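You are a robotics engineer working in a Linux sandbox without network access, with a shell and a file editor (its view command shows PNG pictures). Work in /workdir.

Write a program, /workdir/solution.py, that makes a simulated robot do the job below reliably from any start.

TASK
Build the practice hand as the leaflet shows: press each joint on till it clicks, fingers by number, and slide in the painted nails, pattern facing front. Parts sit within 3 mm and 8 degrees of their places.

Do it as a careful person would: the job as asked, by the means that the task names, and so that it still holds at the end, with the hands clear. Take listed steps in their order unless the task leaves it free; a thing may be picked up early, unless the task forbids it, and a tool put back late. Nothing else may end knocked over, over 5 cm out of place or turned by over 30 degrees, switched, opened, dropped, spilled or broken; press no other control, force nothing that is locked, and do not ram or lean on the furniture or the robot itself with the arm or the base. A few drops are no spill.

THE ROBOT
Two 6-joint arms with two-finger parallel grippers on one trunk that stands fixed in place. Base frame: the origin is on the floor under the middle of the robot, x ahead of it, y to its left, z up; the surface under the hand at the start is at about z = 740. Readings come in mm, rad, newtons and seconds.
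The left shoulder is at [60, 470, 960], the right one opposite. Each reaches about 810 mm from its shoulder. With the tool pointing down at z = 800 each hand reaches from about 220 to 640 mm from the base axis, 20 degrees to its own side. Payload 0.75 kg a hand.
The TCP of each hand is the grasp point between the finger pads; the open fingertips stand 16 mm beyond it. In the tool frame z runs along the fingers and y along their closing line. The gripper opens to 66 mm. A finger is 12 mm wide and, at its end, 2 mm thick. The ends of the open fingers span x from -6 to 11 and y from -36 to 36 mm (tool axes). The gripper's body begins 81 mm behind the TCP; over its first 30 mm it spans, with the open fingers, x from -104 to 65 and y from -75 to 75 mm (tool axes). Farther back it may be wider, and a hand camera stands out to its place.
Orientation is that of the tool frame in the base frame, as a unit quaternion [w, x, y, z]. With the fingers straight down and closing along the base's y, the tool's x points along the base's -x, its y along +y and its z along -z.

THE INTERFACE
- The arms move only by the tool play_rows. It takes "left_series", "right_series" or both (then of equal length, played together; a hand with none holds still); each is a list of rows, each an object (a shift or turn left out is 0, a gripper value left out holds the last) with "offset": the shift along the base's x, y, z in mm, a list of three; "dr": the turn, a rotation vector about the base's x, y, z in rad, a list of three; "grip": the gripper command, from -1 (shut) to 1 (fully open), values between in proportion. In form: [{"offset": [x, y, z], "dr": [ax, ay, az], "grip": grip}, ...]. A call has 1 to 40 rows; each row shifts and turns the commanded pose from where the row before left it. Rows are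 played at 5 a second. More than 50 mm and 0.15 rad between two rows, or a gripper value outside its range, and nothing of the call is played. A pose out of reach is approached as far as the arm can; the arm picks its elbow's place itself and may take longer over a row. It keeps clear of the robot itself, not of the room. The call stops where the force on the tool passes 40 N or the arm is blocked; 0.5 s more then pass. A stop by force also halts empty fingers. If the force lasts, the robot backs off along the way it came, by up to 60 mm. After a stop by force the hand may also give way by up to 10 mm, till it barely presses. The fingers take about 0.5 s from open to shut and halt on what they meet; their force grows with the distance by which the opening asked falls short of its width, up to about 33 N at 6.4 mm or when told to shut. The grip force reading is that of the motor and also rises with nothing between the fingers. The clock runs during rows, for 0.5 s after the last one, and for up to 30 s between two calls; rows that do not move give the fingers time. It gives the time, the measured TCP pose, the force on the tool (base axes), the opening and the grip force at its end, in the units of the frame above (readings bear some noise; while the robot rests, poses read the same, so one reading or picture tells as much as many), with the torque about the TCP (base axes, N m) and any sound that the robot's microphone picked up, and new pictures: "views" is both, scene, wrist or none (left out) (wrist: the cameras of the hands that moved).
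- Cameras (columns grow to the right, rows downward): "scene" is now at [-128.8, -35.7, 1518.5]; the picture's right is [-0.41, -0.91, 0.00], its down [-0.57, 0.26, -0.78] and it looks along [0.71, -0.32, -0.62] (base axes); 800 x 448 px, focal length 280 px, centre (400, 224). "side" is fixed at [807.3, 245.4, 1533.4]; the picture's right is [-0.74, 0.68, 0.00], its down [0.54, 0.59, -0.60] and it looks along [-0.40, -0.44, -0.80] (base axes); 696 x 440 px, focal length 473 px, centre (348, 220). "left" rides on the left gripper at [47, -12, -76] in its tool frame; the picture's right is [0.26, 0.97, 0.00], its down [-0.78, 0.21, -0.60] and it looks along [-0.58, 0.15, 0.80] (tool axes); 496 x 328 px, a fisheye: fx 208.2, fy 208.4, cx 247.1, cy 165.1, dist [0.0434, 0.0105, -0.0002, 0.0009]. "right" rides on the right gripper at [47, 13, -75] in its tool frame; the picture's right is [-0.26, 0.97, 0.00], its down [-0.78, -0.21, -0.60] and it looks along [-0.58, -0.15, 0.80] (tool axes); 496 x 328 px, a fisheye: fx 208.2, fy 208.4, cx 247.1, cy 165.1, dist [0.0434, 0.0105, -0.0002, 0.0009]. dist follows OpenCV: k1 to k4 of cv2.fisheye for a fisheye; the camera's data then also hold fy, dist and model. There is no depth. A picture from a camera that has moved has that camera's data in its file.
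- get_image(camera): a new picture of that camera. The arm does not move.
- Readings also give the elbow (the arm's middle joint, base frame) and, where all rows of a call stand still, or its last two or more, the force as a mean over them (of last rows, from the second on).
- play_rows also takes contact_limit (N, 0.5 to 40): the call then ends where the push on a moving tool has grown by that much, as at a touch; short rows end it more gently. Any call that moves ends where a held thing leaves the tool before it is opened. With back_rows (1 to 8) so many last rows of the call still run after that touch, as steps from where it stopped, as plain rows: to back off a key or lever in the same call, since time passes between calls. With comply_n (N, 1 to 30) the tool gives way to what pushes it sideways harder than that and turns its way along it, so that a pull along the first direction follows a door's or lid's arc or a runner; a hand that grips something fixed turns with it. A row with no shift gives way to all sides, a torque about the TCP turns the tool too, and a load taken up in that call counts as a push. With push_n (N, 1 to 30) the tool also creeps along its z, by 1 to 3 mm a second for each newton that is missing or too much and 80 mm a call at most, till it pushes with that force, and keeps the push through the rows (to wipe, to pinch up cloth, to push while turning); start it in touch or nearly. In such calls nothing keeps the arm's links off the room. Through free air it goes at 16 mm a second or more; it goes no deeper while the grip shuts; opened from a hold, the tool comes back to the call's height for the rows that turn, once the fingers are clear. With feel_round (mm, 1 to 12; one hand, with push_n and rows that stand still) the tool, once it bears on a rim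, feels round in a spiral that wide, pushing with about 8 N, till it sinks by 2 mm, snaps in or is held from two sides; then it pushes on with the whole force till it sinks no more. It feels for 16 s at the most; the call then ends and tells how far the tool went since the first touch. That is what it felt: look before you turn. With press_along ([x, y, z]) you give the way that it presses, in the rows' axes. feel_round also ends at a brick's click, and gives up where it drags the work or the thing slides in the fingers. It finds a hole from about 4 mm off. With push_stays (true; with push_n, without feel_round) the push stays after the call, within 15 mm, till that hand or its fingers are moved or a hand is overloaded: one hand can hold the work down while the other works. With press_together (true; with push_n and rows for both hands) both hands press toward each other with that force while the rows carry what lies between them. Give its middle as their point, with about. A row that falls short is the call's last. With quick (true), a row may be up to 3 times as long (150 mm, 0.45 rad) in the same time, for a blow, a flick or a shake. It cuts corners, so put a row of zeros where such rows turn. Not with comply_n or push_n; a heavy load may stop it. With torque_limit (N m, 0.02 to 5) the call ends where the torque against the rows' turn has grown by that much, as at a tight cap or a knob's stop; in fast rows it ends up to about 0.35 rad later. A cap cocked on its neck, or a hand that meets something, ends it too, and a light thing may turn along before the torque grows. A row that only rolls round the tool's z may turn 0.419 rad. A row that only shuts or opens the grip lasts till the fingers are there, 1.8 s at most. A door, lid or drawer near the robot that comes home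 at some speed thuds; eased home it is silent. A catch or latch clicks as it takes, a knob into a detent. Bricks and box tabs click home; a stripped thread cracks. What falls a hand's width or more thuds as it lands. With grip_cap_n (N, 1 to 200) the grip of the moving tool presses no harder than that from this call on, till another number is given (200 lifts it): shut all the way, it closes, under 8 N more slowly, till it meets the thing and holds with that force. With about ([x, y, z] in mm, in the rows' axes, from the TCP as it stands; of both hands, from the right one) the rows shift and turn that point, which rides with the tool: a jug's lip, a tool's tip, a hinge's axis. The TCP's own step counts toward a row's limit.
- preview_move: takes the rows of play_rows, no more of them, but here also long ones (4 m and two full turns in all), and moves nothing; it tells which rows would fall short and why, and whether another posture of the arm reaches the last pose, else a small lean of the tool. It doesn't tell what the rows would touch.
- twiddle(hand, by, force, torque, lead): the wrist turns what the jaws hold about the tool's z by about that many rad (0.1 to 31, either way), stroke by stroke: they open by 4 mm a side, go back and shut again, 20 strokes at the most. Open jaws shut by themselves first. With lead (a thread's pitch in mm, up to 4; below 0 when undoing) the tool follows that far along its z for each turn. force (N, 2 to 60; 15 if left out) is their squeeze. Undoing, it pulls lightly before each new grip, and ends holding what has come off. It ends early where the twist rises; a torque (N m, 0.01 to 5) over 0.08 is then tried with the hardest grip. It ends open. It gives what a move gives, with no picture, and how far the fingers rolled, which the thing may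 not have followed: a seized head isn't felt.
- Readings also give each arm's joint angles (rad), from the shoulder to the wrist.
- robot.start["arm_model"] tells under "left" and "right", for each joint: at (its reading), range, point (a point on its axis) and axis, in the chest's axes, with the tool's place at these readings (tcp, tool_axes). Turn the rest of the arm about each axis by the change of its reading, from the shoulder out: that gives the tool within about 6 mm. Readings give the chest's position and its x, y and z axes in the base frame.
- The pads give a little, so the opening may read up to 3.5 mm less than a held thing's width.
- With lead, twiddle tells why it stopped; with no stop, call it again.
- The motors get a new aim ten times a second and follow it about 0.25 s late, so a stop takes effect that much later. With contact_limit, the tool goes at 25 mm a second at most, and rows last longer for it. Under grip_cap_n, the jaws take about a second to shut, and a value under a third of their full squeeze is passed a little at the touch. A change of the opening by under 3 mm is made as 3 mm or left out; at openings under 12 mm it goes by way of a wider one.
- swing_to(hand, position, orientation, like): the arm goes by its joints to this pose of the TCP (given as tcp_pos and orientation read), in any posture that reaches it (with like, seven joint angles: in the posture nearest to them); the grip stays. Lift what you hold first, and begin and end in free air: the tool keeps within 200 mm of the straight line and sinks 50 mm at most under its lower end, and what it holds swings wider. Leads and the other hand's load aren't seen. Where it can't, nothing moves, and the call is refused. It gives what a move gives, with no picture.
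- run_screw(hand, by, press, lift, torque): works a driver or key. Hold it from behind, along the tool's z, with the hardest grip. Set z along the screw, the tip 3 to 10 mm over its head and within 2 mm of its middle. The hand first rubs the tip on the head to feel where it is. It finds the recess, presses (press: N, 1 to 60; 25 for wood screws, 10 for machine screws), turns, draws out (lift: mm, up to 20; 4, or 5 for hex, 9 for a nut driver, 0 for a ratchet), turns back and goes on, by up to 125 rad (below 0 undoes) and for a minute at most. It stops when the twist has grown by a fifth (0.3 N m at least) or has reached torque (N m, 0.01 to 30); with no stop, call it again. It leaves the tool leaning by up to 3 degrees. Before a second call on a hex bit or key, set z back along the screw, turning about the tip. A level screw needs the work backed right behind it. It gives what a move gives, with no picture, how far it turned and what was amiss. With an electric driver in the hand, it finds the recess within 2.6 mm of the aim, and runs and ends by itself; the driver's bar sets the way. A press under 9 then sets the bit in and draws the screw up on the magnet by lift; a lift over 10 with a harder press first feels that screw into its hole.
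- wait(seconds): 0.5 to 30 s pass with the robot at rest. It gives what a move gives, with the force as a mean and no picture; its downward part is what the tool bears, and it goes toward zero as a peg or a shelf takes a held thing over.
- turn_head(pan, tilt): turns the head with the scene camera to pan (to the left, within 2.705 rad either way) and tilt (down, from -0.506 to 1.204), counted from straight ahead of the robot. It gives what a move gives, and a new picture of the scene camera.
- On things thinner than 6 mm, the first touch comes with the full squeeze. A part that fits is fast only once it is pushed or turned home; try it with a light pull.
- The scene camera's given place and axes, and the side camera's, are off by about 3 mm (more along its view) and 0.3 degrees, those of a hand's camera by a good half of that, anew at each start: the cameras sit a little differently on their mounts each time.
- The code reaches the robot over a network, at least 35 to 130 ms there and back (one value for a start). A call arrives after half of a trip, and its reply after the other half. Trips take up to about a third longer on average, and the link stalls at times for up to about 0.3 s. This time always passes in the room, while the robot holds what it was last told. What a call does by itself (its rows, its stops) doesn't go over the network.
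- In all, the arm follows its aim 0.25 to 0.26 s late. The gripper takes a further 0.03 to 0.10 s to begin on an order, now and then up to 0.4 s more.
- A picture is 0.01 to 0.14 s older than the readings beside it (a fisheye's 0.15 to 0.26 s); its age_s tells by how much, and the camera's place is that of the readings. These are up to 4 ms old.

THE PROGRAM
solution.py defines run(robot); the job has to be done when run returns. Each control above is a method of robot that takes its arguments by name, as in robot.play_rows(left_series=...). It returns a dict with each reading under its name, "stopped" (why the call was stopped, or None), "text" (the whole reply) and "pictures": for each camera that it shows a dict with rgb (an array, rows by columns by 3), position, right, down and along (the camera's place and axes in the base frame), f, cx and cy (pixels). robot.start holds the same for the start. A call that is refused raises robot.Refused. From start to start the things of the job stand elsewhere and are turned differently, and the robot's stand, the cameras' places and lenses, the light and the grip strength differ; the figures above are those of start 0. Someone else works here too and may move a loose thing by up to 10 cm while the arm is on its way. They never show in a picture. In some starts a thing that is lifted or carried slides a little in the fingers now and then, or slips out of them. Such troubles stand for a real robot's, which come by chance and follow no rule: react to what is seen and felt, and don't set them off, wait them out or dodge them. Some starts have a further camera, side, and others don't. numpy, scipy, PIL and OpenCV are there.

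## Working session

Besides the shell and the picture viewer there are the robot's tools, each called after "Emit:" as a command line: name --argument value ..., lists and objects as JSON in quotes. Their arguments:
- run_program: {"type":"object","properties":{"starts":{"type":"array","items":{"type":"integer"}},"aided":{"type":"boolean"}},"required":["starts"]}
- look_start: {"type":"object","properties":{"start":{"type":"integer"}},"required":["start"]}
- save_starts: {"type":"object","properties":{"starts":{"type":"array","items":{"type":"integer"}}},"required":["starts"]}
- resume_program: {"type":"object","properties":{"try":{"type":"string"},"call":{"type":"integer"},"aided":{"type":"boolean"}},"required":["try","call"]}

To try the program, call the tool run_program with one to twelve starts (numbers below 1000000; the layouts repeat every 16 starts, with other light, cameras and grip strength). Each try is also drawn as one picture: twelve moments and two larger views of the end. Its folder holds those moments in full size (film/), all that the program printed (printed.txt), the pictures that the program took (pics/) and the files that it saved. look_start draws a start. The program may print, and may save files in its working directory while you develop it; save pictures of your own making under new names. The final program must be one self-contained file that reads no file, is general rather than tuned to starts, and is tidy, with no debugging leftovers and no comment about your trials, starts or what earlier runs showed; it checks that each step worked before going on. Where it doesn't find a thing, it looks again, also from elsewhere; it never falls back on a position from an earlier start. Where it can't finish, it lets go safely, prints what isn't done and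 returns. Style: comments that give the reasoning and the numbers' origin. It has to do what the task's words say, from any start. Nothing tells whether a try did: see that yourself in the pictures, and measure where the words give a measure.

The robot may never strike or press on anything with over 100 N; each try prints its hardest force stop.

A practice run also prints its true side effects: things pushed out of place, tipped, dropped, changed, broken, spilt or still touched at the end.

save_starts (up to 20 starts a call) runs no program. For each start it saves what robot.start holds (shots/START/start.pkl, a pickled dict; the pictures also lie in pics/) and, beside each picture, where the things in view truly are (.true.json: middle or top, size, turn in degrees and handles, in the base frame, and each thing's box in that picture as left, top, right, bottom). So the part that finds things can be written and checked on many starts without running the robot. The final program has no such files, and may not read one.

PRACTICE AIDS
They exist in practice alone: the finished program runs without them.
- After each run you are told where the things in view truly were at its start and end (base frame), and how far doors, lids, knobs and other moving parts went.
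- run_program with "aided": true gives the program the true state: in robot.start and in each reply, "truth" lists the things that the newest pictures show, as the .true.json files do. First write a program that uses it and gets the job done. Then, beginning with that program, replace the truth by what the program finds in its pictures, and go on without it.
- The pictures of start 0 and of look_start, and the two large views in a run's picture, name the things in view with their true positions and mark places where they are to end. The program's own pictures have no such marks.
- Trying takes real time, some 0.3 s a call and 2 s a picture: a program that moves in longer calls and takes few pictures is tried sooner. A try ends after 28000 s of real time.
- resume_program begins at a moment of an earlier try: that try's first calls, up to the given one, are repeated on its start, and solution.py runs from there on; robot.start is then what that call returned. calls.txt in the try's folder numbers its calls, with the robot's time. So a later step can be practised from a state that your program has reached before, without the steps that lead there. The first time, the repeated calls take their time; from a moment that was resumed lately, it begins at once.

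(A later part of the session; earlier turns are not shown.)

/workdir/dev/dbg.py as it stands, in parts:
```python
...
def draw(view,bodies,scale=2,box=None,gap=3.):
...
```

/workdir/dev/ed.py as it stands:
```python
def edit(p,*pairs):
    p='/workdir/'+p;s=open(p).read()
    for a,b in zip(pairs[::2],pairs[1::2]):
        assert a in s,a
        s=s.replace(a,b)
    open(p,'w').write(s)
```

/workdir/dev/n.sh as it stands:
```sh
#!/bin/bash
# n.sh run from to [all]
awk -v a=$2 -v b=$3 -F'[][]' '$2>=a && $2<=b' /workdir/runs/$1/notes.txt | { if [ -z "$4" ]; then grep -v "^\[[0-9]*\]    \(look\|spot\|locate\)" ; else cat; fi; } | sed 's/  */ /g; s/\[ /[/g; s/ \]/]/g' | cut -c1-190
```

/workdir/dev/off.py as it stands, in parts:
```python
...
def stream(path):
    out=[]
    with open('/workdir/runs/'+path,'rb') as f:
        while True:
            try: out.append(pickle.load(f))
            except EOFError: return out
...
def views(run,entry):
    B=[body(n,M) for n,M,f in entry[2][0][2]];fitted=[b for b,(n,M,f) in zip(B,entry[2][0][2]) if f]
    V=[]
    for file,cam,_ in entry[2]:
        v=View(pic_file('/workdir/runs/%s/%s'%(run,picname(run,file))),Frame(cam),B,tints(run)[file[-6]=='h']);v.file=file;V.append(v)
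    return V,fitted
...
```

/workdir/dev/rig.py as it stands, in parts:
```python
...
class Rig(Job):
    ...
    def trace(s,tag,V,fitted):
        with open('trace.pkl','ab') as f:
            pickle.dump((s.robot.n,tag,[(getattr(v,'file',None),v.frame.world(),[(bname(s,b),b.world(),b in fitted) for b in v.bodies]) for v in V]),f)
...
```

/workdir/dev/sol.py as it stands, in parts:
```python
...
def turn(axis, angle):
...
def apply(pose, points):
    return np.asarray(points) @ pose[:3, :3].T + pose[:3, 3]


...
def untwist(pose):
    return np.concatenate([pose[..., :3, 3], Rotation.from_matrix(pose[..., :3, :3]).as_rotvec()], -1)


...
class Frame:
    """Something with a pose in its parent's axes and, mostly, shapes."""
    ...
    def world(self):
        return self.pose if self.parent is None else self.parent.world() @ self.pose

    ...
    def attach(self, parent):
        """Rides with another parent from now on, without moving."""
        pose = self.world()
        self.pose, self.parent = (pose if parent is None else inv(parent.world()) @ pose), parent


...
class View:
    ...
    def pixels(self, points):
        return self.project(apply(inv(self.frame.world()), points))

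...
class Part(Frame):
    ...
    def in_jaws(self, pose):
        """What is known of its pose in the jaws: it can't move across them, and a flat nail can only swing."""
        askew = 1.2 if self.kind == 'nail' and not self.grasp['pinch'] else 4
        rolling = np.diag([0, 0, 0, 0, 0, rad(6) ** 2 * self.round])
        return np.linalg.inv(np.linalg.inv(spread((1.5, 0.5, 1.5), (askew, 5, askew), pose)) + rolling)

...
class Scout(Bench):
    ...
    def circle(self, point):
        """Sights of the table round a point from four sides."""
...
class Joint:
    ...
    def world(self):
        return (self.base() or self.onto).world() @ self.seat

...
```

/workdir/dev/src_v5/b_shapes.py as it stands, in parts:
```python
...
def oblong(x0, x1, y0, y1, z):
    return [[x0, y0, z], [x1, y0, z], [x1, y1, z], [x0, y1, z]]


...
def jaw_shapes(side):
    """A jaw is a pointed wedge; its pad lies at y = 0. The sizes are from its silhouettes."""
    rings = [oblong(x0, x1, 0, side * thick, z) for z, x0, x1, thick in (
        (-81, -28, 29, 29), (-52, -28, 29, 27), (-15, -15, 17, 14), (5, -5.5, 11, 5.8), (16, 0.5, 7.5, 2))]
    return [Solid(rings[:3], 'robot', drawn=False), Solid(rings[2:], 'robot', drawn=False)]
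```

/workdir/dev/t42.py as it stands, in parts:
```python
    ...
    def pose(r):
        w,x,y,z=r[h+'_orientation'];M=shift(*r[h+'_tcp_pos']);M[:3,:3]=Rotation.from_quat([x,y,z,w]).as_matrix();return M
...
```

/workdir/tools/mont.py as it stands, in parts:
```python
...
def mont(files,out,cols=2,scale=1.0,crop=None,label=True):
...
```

```bash
cd /workdir; cat dev/t79.py; cat dev/tr.py; dev/n.sh 051_start18 308 386 all | grep -v "^\[[0-9]*\] \(to\|bear\|seat\) " | cut -c1-200
```

```text
"""held tips: true roll against the jaws' closing line, and the estimate"""
from off import *
import re
KIND=sys.argv[1]
for run in sys.argv[2:]:
    if not os.path.exists('/workdir/runs/'+run+'/trace.pkl'): continue
    C=stream(run+'/calls.pkl');truth={n:r['truth'] for n,k,kw,r in C if r.get('truth')};W={n:r for n,k,kw,r in C}
    if not truth: continue
    last=-99;line=''
    for e in stream(run+'/trace.pkl'):
        if e[1]=='look' and len(e[2])==2:
            hand='right' if 'left' in e[2][0][0] else 'left'
            if not 10<W[e[0]][hand+'_gripper_width']<22: continue
            B=e[2][1][2];J=[M_ for n,M_,f in B if n[:3]=='jaw'][0]
            name,M=min([(n,M) for n,M,f in B if f],key=lambda x:norm(x[1][:3,3]+15*UP-apply(J,(3,-8,8))))
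            if not name.startswith(KIND): continue
            c=apply(M,(0,0,body(name,M).length/2))
            T=truth.get(e[0],[])+truth.get(e[0]-1,[]);t=min(T,key=lambda t:norm(t['centre']-c),default=None)
            if t is None or norm(t['centre']-c)>8: continue
            jaw=np.degrees(np.arctan2(J[1,1],J[0,1]));est=np.degrees(np.arctan2(M[1,0],M[0,0]))
            w=lambda a:(a+45)%90-45
            if e[0]>last+25: print(line);line='%s %d %s %s g%d w%.1f true %3d err:'%(run,e[0],hand[0],describe(J),(t['yaw']-jaw+45)//90%4*90,W[e[0]][hand+'_gripper_width'],w(t['yaw']-jaw))
            line+=' %d'%round(w(est-t['yaw']));last=e[0]
    print(line)
"""true state per call: tr.py run a b name[,name] [hand]"""
from off import *
run,a,b,names=sys.argv[1],int(sys.argv[2]),int(sys.argv[3]),sys.argv[4].split(',');last=None
for n,k,kw,r in stream(run+'/calls.pkl'):
    h=next((h for h in SIDE if h+'_series' in kw),None)
    if a<=n<=b and h and r.get('truth') and h==(sys.argv[5:] or [h])[0]:
        p=np.array(r[h+'_tcp_pos']);out=[]
        for name in names:
            T=[t for t in r['truth'] if t['name'].endswith(name)]
            if T: t=min(T,key=lambda t:norm(t['centre']-p));out.append('%s %d,%d,%d y%d t%d'%(name,*t['centre'],t['yaw'],t['tilt']))
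        if out!=last: print(n,h[0],'%.1f,%.1f,%.1f'%tuple(p),'w%.1f'%r[h+'_gripper_width'],' | '.join(out))
        last=out
[308] look l board 60/67 stand 18/21 palm 21/25 finger2 25/37 finger1 40/40 [0.2 0.2 -0.2 0.1 0. 0.1] stand [-2.7 0.4 -0.6]
[308] ===== finger 3 t=665
[308] finger 3 [479.9 -322.8 774.4] right 1.1 az59 t37 [3.3 -1.9 32.9]
[311] look r board 134/178 stand 15/21 palm 61/71 finger2 14/22 [-0.1 -0.2 -0.1 -0.1 -0.1 -0.1] stand [-2.6 0.8 -0.5]
[311] locate finger 3 91/97 [-0.9 0.2 -0.2 0.5 0.8 0.6] [84, 23, -4, -13, 11, 17, 11, 21, 28, 3, -19, -25]
[316] gripped 16.6 [0.4 0.1 0.6 0. 0.7 0.1] [-3. -0.5 2.6]
[318] look r board 87/111 [0.4 0.1 0.5 0. 0.2 0.] stand [-2.6 0.8 -0.5]
[318] locate finger 3 47/53 [-0.3 -0.1 -0.1 0. 0.2 -23.8] [31, 20, 2, -11, 12, 16, 23, 33, 9, -1, -13, 6, 29]
[318] in hand [0.4 1.8 0.6 14.2 -0.5 19.1]
[320] look r board 54/54 palm 39/39 finger2 16/25 finger1 15/19 [-0.5 0.4 0.6 -0.1 0.1 0.] stand [-1.7 0.5 -0.4]
[321] watch az-29 t72 185.0
[323] look l board 42/43 palm 128/150 finger2 51/56 finger1 33/44 [0. 0.7 -1. -0.1 -0.1 -0.2] stand [-0.6 0.5 -0.3]
[324] locate finger 3 71/74 [-0.5 -0. -0.7 -0.9 -1.2 -1.5] [55, 30, 28, 35, 26, 14, 20, 37, 58, 20, -6, 21, 65]
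[324] look r board 98/100 stand 13/13 palm 202/232 finger2 58/64 finger1 46/59 finger3 72/75 [0.8 -1.1 -0.2 0.2 0. -0.1] stand [-0.9 0.3 -0.3]
[324] miss [-1.4 3.4 2.9 1.4 -0.4 1.9]
[326] look l board 42/43 palm 132/154 finger2 49/56 finger1 33/44 [-0.2 0.1 0.2 0.1 0. 0.] stand [-1. 0.1 -0.2]
[327] locate finger 3 57/64 [0.1 -0. -0. 0. 0.1 1.4]
[327] look r board 98/100 stand 6/6 palm 195/217 finger2 58/73 finger1 46/59 finger3 65/69 [-0.2 0.3 -0.1 -0.1 0. 0.2] stand [-0.9 0.2 -0.2]
[327] miss [0.1 -0.4 0.6 -0.2 -0.3 -1.3]
[333] look l board 40/42 palm 129/151 finger2 50/56 finger1 35/44 [-0. 0.1 -0.1 -0.1 -0. 0.1] stand [-1.1 0.1 0.1]
[334] locate finger 3 63/67 [-0.2 0.1 -0.3 0.1 -0. -1.]
[334] look r board 96/98 stand 8/8 palm 205/232 finger2 51/56 finger1 46/58 finger3 79/84 [-0.1 -0.1 0.3 0.1 -0. -0.1] stand [-1.1 0.2 0.1]
[334] check [1. -0.5 0.2 -0.2 -0.2 0.3]
[342] look l board 40/43 palm 122/146 finger2 48/56 finger1 37/44 [-0.3 0. -0. -0.1 0.1 -0.1] stand [-1.1 0.1 0.3]
[343] locate finger 3 63/66 [0. -0. 0. -0.1 -0.2 0.4]
[343] look r board 98/101 stand 6/6 palm 209/236 finger2 47/56 finger1 47/55 finger3 62/66 [0. -0.1 -0.3 0. -0. 0.1] stand [-1. -0. 0.2]
[343] held up [-0.3 -0.3 7.9] [0.3 -0.3 -0. -0.4 0. 0.6]
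[346] look l board 40/43 palm 124/146 finger2 49/56 finger1 37/44 [-0.2 0.1 0.1 0. -0. -0.] stand [-1. -0.2 0.5]
[347] locate finger 3 56/64 [0.1 -0.1 0. -0.2 0.1 2.1]
[347] look r board 98/100 stand 6/6 palm 192/217 finger2 58/70 finger1 50/58 finger3 62/65 [-0.2 0.2 -0.3 -0.1 0. 0.] stand [-0.9 -0.1 0.5]
[347] miss [0.2 -0.8 1.5 -0.3 -0.4 -2.]
[349] look l board 41/44 palm 123/146 finger2 52/56 finger1 36/44 [-0. 0. -0.1 -0. -0. -0.] stand [-0.9 -0.3 0.7]
[350] locate finger 3 60/66 [-0.4 0.1 -0.5 -0.1 0.1 -0.8]
[350] look r board 95/99 stand 8/8 palm 199/226 finger2 60/65 finger1 50/60 finger3 61/66 [-0.1 0. 0.2 0.2 0. -0.1] stand [-0.9 -0.2 0.7]
[350] miss [-0. 0.3 5.1 0.1 -0.3 0.5]
[361] look l board 43/44 palm 123/147 finger2 50/56 finger1 37/44 [0.1 0. 0.1 -0. 0. 0.] stand [-1. -0.1 0.9]
[362] locate finger 3 63/67 [-0.1 0.1 -0. 0.1 -0.3 0.7]
[362] look r board 98/100 stand 9/9 palm 206/232 finger2 49/56 finger1 51/60 finger3 63/67 [-0.1 0. -0.2 -0.1 -0. 0.] stand [-1. -0. 0.9]
[362] check [1. -0.1 0.1 0.5 0.1 0.2]
[378] look l board 44/46 palm 121/147 finger2 49/56 finger1 36/44 [0.1 0.1 0.1 0.1 0. 0.] stand [-1.6 0.2 0.7]
[379] locate finger 3 58/67 [0.2 0. 0.2 -0. -0.5 0.5]
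[379] look r board 102/104 stand 10/10 palm 205/236 finger2 48/56 finger1 47/57 finger3 61/67 [0.3 0.1 0.1 -0. 0. 0.] stand [-1.6 0.2 0.7]
[379] again [0. 0.3 -8.5 0.5 0.4 -0.4]
[386] TROUBLE the finger 3 did not go home
```

View /workdir/runs/051_start18/film.png

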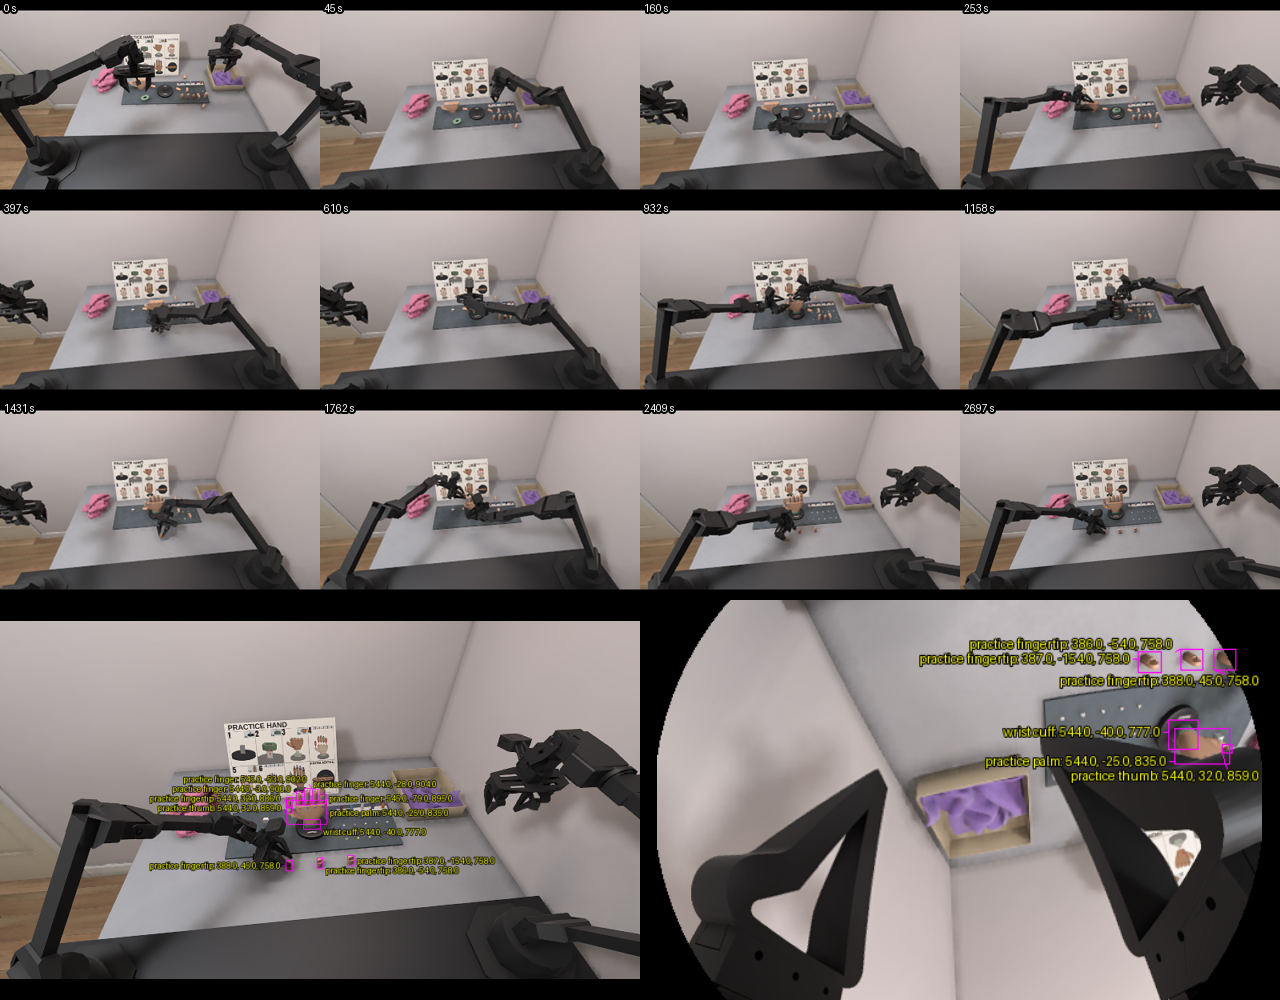

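```bash
cd /workdir; python dev/t79.py finger 051_start16 051_start18; python dev/t79.py tip 051_start16 051_start18; python dev/tr.py 051_start18 309 345 finger right
```

```text
051_start16 209 l az-75 t52 g270 w16.8 true -16 err: 1 1
051_start16 251 r az86 t45 g90 w15.9 true   0 err: 0 0 0
051_start16 293 r az59 t30 g90 w17.1 true  28 err: 1 2
051_start16 329 r az90 t37 g90 w16.2 true   0 err: 3 2 0
051_start16 370 r az73 t29 g90 w16.8 true  15 err: 2 1

051_start18 236 l az-60 t36 g270 w17.0 true -29 err: 1 1
051_start18 279 r az-1 t59 g180 w17.0 true   0 err: 0 0 1
051_start18 324 r az83 t36 g90 w16.6 true  28 err: -24 -23 -23 -24 -22 -23 -21 -19
051_start18 411 r az83 t45 g90 w16.6 true  16 err: -4 -4 -3
051_start18 448 r az65 t49 g90 w16.0 true   4 err: 2 1 1 -1
051_start18 540 r az96 t60 g90 w16.3 true  21 err: -11 -12 -12 -9 -14 -13 -15
051_start18 604 r az75 t36 g90 w16.0 true  12 err: 1 1
051_start18 643 r az73 t37 g90 w16.6 true  14 err: 1 1

051_start16 448 l az-75 t52 g270 w17.1 true -12 err: -1 -1
051_start16 546 r az88 t37 g90 w16.8 true   0 err: -1 2
051_start16 706 r az88 t44 g90 w16.8 true   0 err: 2 0 0 -1
051_start16 750 r az84 t37 g90 w16.8 true   1 err: -1 -2
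051_start16 786 r az84 t36 g90 w16.5 true  -1 err: 1 2

051_start18 718 l az-75 t44 g270 w16.6 true  -2 err: -10 -11 -9 -11 -10 -9 -13 -10 -12 -11 -11 -12 -12 -12
051_start18 865 l az-99 t50 g270 w17.0 true   8 err: -9 -9 -9
051_start18 1019 r az74 t46 g90 w17.0 true  12 err: 2 2
051_start18 1095 r az75 t52 g90 w17.0 true  13 err: 0 2 2 3 1 2 3 2 0 0 1 3
051_start18 1250 l az-69 t45 g270 w17.0 true -12 err: -2 -2 -12 -11 -12 -11 -10 -11 -9 9 9 10 10
310 r 470.6,-321.0,820.3 w65.9 finger 476,-317,779 y-90 t0
316 r 471.8,-320.1,781.6 w16.6 finger 477,-317,779 y-90 t0
317 r 471.3,-320.0,801.0 w16.6 finger 476,-317,798 y-91 t0
319 r 538.5,-37.7,964.5 w16.6 finger 539,-35,962 y-67 t2
321 r 545.0,-39.2,929.4 w16.6 finger 546,-36,927 y-68 t1
324 r 545.3,-39.7,927.7 w16.6 finger 546,-37,925 y-68 t1
325 r 543.7,-36.9,930.1 w16.6 finger 544,-34,928 y-66 t0
327 r 543.9,-37.0,929.9 w16.6 finger 545,-34,928 y-66 t0
328 r 543.7,-37.2,927.2 w16.6 finger 545,-34,925 y-66 t0
329 r 544.4,-37.2,926.2 w16.6 finger 545,-34,924 y-66 t0
330 r 544.6,-37.8,923.2 w16.6 finger 545,-35,921 y-66 t0
331 r 544.5,-37.7,921.2 w16.6 finger 545,-35,919 y-67 t0
332 r 543.3,-36.8,919.9 w16.6 finger 544,-34,918 y-66 t0
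334 r 543.1,-36.7,919.7 w16.6 finger 544,-34,918 y-67 t0
335 r 542.3,-36.5,916.6 w16.6 finger 543,-34,915 y-66 t0
336 r 543.9,-38.1,914.5 w16.6 finger 545,-35,913 y-66 t0
337 r 545.5,-37.6,915.0 w16.6 finger 546,-35,913 y-67 t0
340 r 543.3,-36.9,913.5 w16.3 finger 544,-34,912 y-67 t0
344 r 543.6,-36.8,919.0 w16.3 finger 545,-34,917 y-67 t0
345 r 543.7,-36.5,928.9 w16.3 finger 544,-34,927 y-66 t0
```

```bash
cd /workdir/dev; python off.py 051_start18 311 318 324 334 -t locate -s 4 -z 45 -c 3 -n "finger 3"
```

```text
(no output)
```

View /workdir/v/a.png

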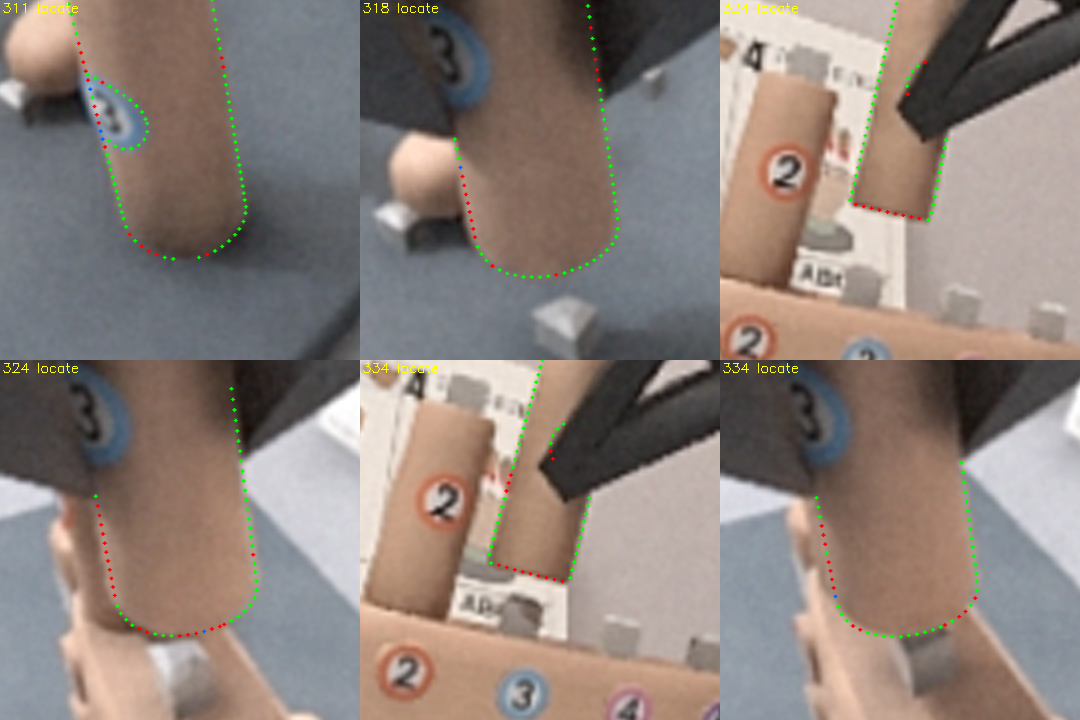

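```bash
cd /workdir/dev; ./n.sh 051_start18 702 740 all | grep "locate\|in hand\|gripped\|miss\|check\|watch"| cut -c1-160;  ./n.sh 051_start18 1234 1300 all | grep "locate\|in hand\|gripped\|miss\|check\|watch"| cut -c1-160; python tr.py 051_start18 700 720 fingertip left; python off.py 051_start18 705 712 718 736 1250 1262 -t locate -s 4 -z 40 -c 5 -n tip
```

```text
[705] locate tip 72/75 [0.1 -0.4 0.2 0. 0.2 -1.7] [68, 3, -20, -27, -2, 14, 17, 66, 64, 25, 8, 13]
[710] gripped 17.0 [1.3 -1.3 0.9 -0. -0.3 -0.4] [-4.2 5.6 2.4]
[712] locate tip 40/41 [-1. -0.3 0.4 0.1 0.8 0.] [38, 8, -22, -23, -17, 6, 18, 21, 17, 20, 16, 8]
[712] in hand [1.4 -0.2 -0.9 -0.2 0.7 0.2]
[715] watch az29 t72 220.0
[718] locate tip 45/47 [0.7 0.1 -0.2 -0.2 -0.7 2.7] [42, -5, -35, -26, 2, 14, 20, 30, 29, 21, 2, -1]
[718] miss [5.7 -0.7 8.1 0. -0.5 -2.6]
[721] locate tip 39/47 [0.2 0.1 -0.3 -0.9 0.8 -0.7]
[721] miss [-0.6 -0. -0. -0.8 -1.4 1.7]
[736] locate tip 38/51 [0.3 0. -0.2 -0.1 -0.8 1.8]
[736] check [-1.4 0.5 -0.4 0.4 -1. -0.]
[1237] locate tip 72/75 [-0.1 -1.6 -0.1 0. 0. 20.3] [63, -12, -34, -43, -27, 7, 12, 1, 62, 51, 12, 2]
[1242] gripped 17.0 [-1. 0.1 -0.2 -0. -1.3 0.9] [3.6 -0.8 4.2]
[1244] locate tip 48/49 [-0.3 -0. -0.5 -0.3 1.3 -3.3] [46, 10, -22, -23, -1, 12, 27, 36, 6, 18, 17, 11]
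[1244] in hand [0.6 0.1 -0.2 2.3 0.2 2.4]
[1247] watch az59 t48 160.0
[1250] locate tip 84/84 [0.6 0.2 -0.4 -0.8 0.9 3.7] [82, 16, -37, -38, -1, 38, 32, 39, 55, 35, 28, 9]
[1250] miss [-1.4 1.5 -1.4 -0.7 -0.9 -2.6]
[1253] locate tip 86/88 [0.1 0.1 -0. 0. 0.6 -0.4]
[1253] miss [0.5 -0. -0.5 -0.6 0.2 0.1]
[1262] locate tip 67/76 [0.4 0.2 0.1 1.4 1.6 4.8]
[1262] check [0.2 0.3 -0.1 -1.4 2.8 -5.3]
[1265] locate tip 75/81 [0.1 -0. -0.1 -0.1 -0.3 2.2]
[1265] miss [1. -0. 5.5 -0.3 -0.7 -0.2]
[1274] locate tip 65/75 [0.5 0.1 -0.1 -0.4 0.1 0.5]
[1274] check [1. -0.6 0.5 -0.1 -1.2 -1.]
[1283] locate tip 62/73 [0.4 0. -0.2 -0.3 -0.5 0.1]
[1287] locate tip 70/80 [0.1 -0. -0.2 -0.3 -0.4 1.3]
[1287] miss [-1.3 0.6 3. 0.5 -0. -0.8]
[1296] locate tip 64/75 [0.7 0.3 -0.2 -0.1 0.1 -0.2]
[1296] check [0.2 -0.3 -0.3 0.1 -0.4 -0.9]
704 l 342.5,-48.8,796.9 w65.9 fingertip 342,-55,758 y-121 t0
710 l 345.0,-54.4,759.8 w17.0 fingertip 344,-56,758 y-121 t0
711 l 344.3,-54.1,779.1 w17.0 fingertip 343,-55,778 y-121 t0
713 l 552.5,20.1,955.7 w16.6 fingertip 551,21,954 y-76 t1
714 l 552.4,20.2,955.4 w16.6 fingertip 551,21,953 y-76 t0
715 l 542.1,27.0,928.1 w16.6 fingertip 541,27,926 y-77 t1
718 l 542.3,27.6,928.9 w16.6 fingertip 541,28,927 y-77 t1
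719 l 548.1,27.0,936.9 w16.6 fingertip 547,28,935 y-80 t1
```

View /workdir/v/a.png

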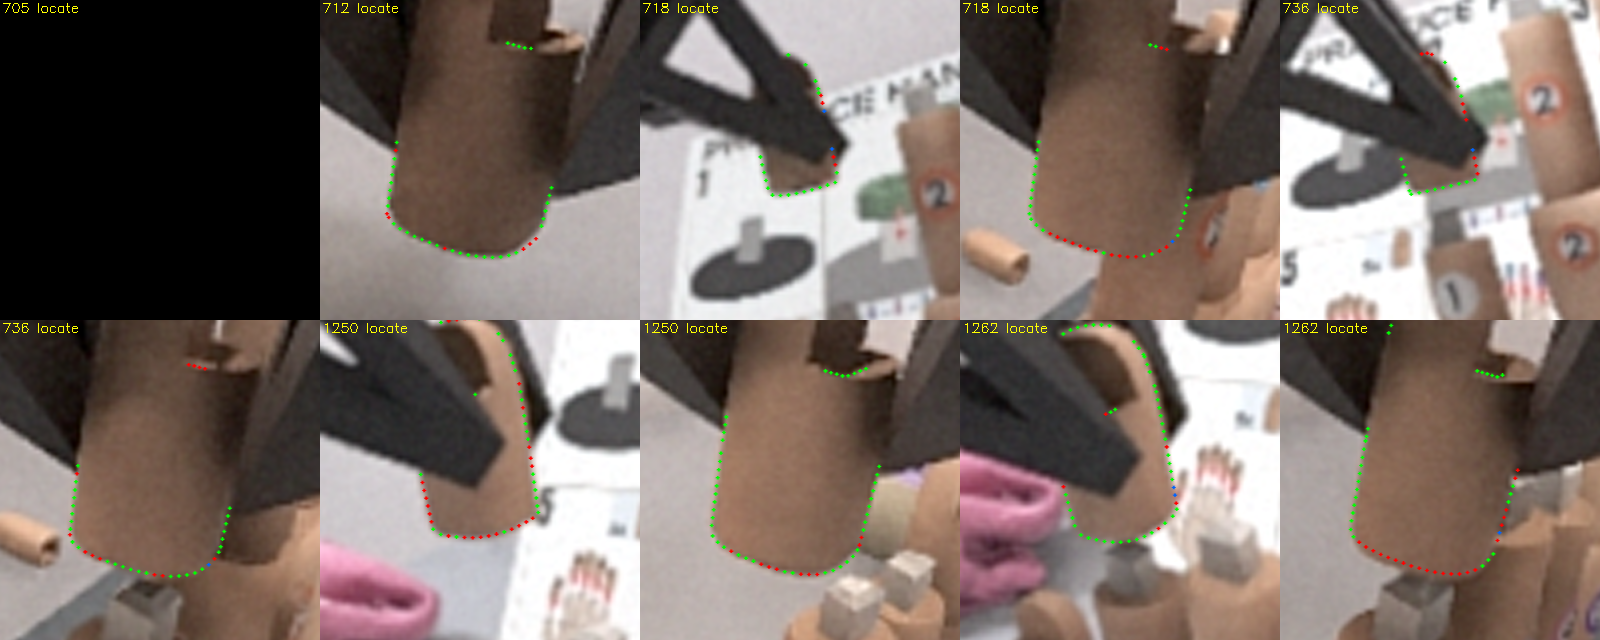

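```bash
cd /workdir/dev; ./n.sh 051_start18 519 560 all | grep "locate\|in hand\|gripped\|miss\|check\|watch"| cut -c1-160; cat > t93.py <<'E'
from off import *
run=sys.argv[1];I=[]
for spec in sys.argv[2:]:
    n,roll=map(int,spec.split(':'))
    e=[e for e in stream(run+'/trace.pkl') if e[0]==n and e[1]=='locate'][-1]
    V,(b,)=views(run,e);J=[x for x in V[-1].bodies if x.name[:3]=='jaw'][0].pose
    b.pose=b.pose@turn(Z,rad(roll));T=Frame(J);b.attach(T);b.grasp=b.grasps[:1];p0=b.pose
    f=Fit(V,[b],{b:b.in_jaws(b.pose)},(6,4,3,2));print(n,f.hits,f.tried,untwist(inv(p0)@b.pose)*[1,1,1,57,57,57])
    for v in V:
        u=v.pixels(apply(b.world(),[(0,0,18)]))[0];z=50;I.append(draw(v,[b],4,(u[0]-z,u[1]-z,u[0]+z,u[1]+z),2.))
mont(I,'/workdir/v/a.png',3)
E
python t93.py 051_start18 318:24 324:24 540:11 411:4
```

```text
[521] locate finger 3 88/93 [-0.6 -1. -0.4 -0.6 -0.8 -1.7] [82, 23, 14, -1, 32, 37, 45, 76, 41, 27, 3, 36]
[523] locate finger 3 178/187 [-0.1 -0.2 -0.1 -0.1 -0.1 0.2] [168, 44, 44, 12, 68, 89, 90, 165, 166, 64, 16, 82]
[523] locate finger 3 90/94 [-0. -0. -0. 0. 0.1 0.3]
[532] gripped 16.3 [-1.7 -0.5 -0.6 -0.4 0.2 0.1] [-3.3 -2. 2.8]
[534] locate finger 3 45/46 [-0.1 -0. 0.3 0.2 0.3 -22.8] [35, 11, 9, -1, 10, 19, 29, 37, 11, 11, -10, 24, 32]
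[534] in hand [0.4 3.2 -0. 19.8 0. 11.3]
[537] watch az-15 t60 160.0
[540] locate finger 3 67/80 [-0.7 -0.1 -1.5 -0.9 0.1 3.] [53, 28, 7, 8, 26, 13, 26, 42, 43, 24, 0, 27]
[540] miss [0.2 0.2 0.6 0.5 -0.4 -3.1]
[543] locate finger 3 76/85 [-0.2 -0. -0.4 -0.2 0. -0.4]
[543] miss [-0.6 -1.5 0.8 0. 0.3 0.5]
[549] locate finger 3 77/84 [-0.4 0.1 0. -0.1 0.1 -0.5]
[549] check [0.8 -0.5 -0.5 -0.6 1.2 1.1]
[558] locate finger 3 80/81 [-0.2 0.1 -0.1 0.2 -0.4 3.4]
318 [37.] [41.] [-0.03 -0.07  0.05  0.71  0.53 -0.94]
324 [68.] [69.] [-0.1  -0.08 -0.15  0.22 -0.15 -0.08]
540 [57.] [69.] [-0.03  0.02  0.08  0.07 -0.07 -2.03]
411 [58.] [59.] [ 0.03  0.03  0.01  0.46 -0.35 -3.22]
```

View /workdir/v/a.png

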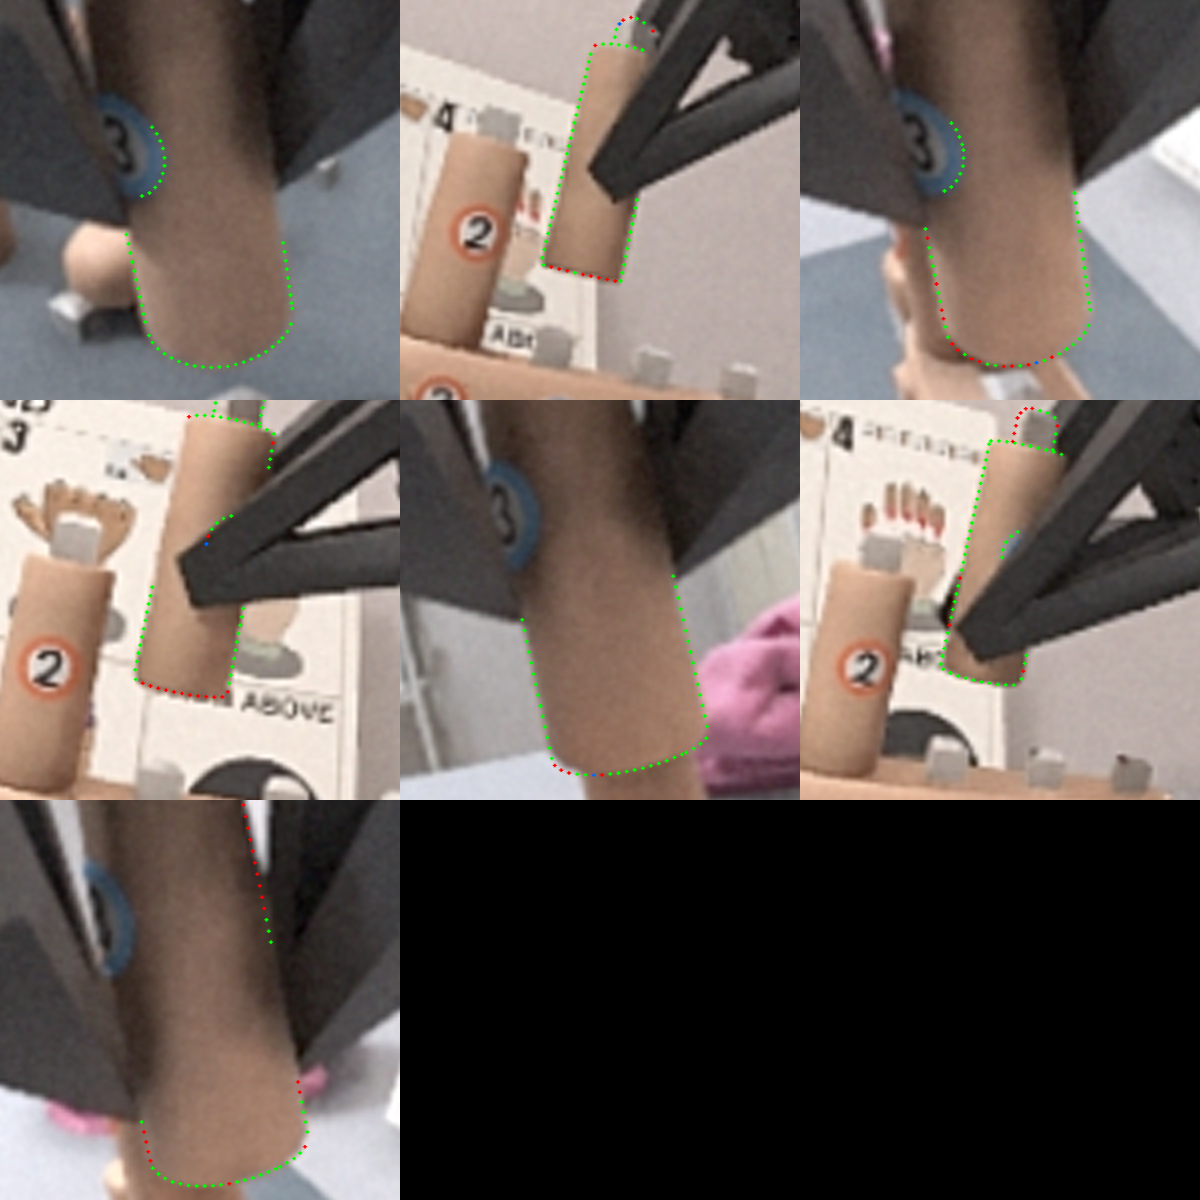

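```bash
cd /workdir/dev; cat > t94.py <<'E'
from off import *
I=[]
for spec in sys.argv[1:]:
    run,n=spec.split(':');n=int(n)
    e=[e for e in stream(run+'/trace.pkl') if e[0]==n and e[1]=='locate'][-1]
    V,(b,)=views(run,e);v=V[-1];k=3.5
    im=cv2.resize((255*(v.image[:,:,::-1]/255)**.55).astype(np.uint8),None,fx=k,fy=k,interpolation=cv2.INTER_CUBIC)
    for J in [x for x in v.bodies if x.name[:3]=='jaw'][:2]:
        for s in J.solids:
            for c in range(4):
                P=np.vstack([np.linspace(a,b_,12) for a,b_ in zip(s.rings[:-1,c],s.rings[1:,c])])
                for u in v.pixels(apply(J.pose,P)): cv2.circle(im,tuple(np.round((u+.5)*k).astype(int)),1,[(255,0,0),(0,255,0),(0,255,255),(0,0,255)][c],-1)
    I.append(np.ascontiguousarray(im[int(20*k):int(250*k),int(130*k):int(360*k)][::-1,::-1]))
mont(I,'/workdir/v/a.png',2)
E
python t94.py 051_start18:411 051_start18:712
```

```text
(no output)
```

View /workdir/v/a.png

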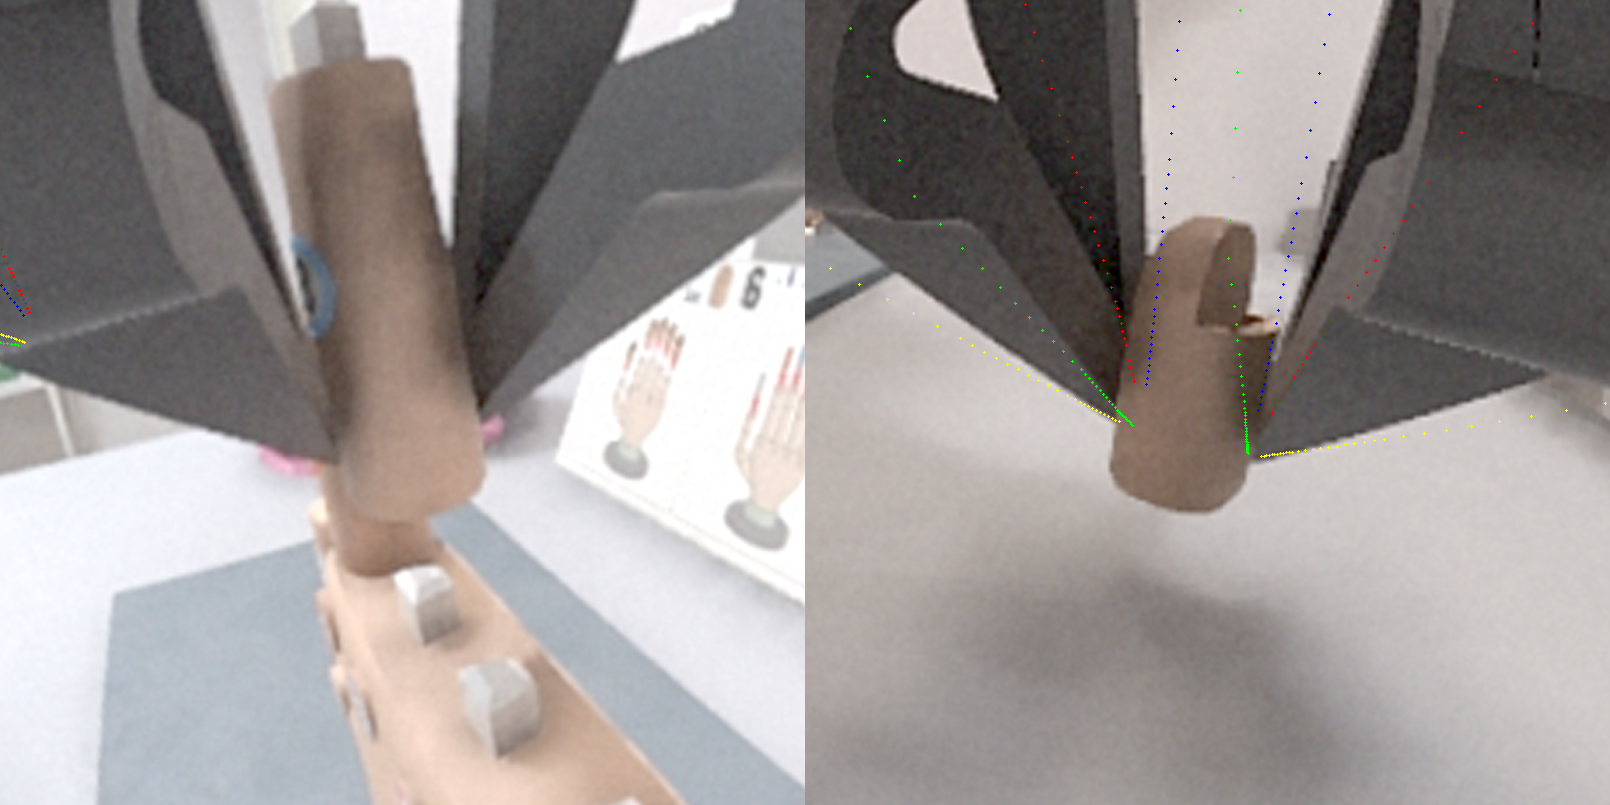

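```bash
cd /workdir; python - <<'E'
import sys; sys.path.insert(0,'dev')
from ed import edit
edit('src/b_shapes.py', """    \"\"\"A jaw is a pointed wedge; its pad lies at y = 0. The sizes are from its silhouettes.\"\"\"
    rings = [oblong(x0, x1, 0, side * thick, z) for z, x0, x1, thick in (
        (-81, -28, 29, 29), (-52, -28, 29, 27), (-15, -15, 17, 14), (5, -5.5, 11, 5.8), (16, 0.5, 7.5, 2))]
""", """    \"\"\"A jaw is a pointed wedge; its pad lies at y = 0. The sizes are from its silhouettes.\"\"\"
    rings = [oblong(x0, x1, side * inner, side * outer, z) for z, x0, x1, inner, outer in (
        (-81, -28, 29, 5, 29), (-52, -28, 29, 3.9, 27), (-15, -15, 17, 2.5, 14), (5, -5.5, 11, 1, 5.8), (16, 0.5, 7.5, 0.3, 2))]
""")
E
python dev/build.py; cd dev; sed -i "s/\[x for x in v.bodies if x.name\[:3\]=='jaw'\]\[:2\]/sorted([x for x in v.bodies if x.name[:3]=='jaw'],key=lambda x:norm(x.pose[:3,3]-v.frame.pose[:3,3]))[:2]/" t94.py; python t94.py 051_start18:411 051_start18:712
```

```text
(no output)
```

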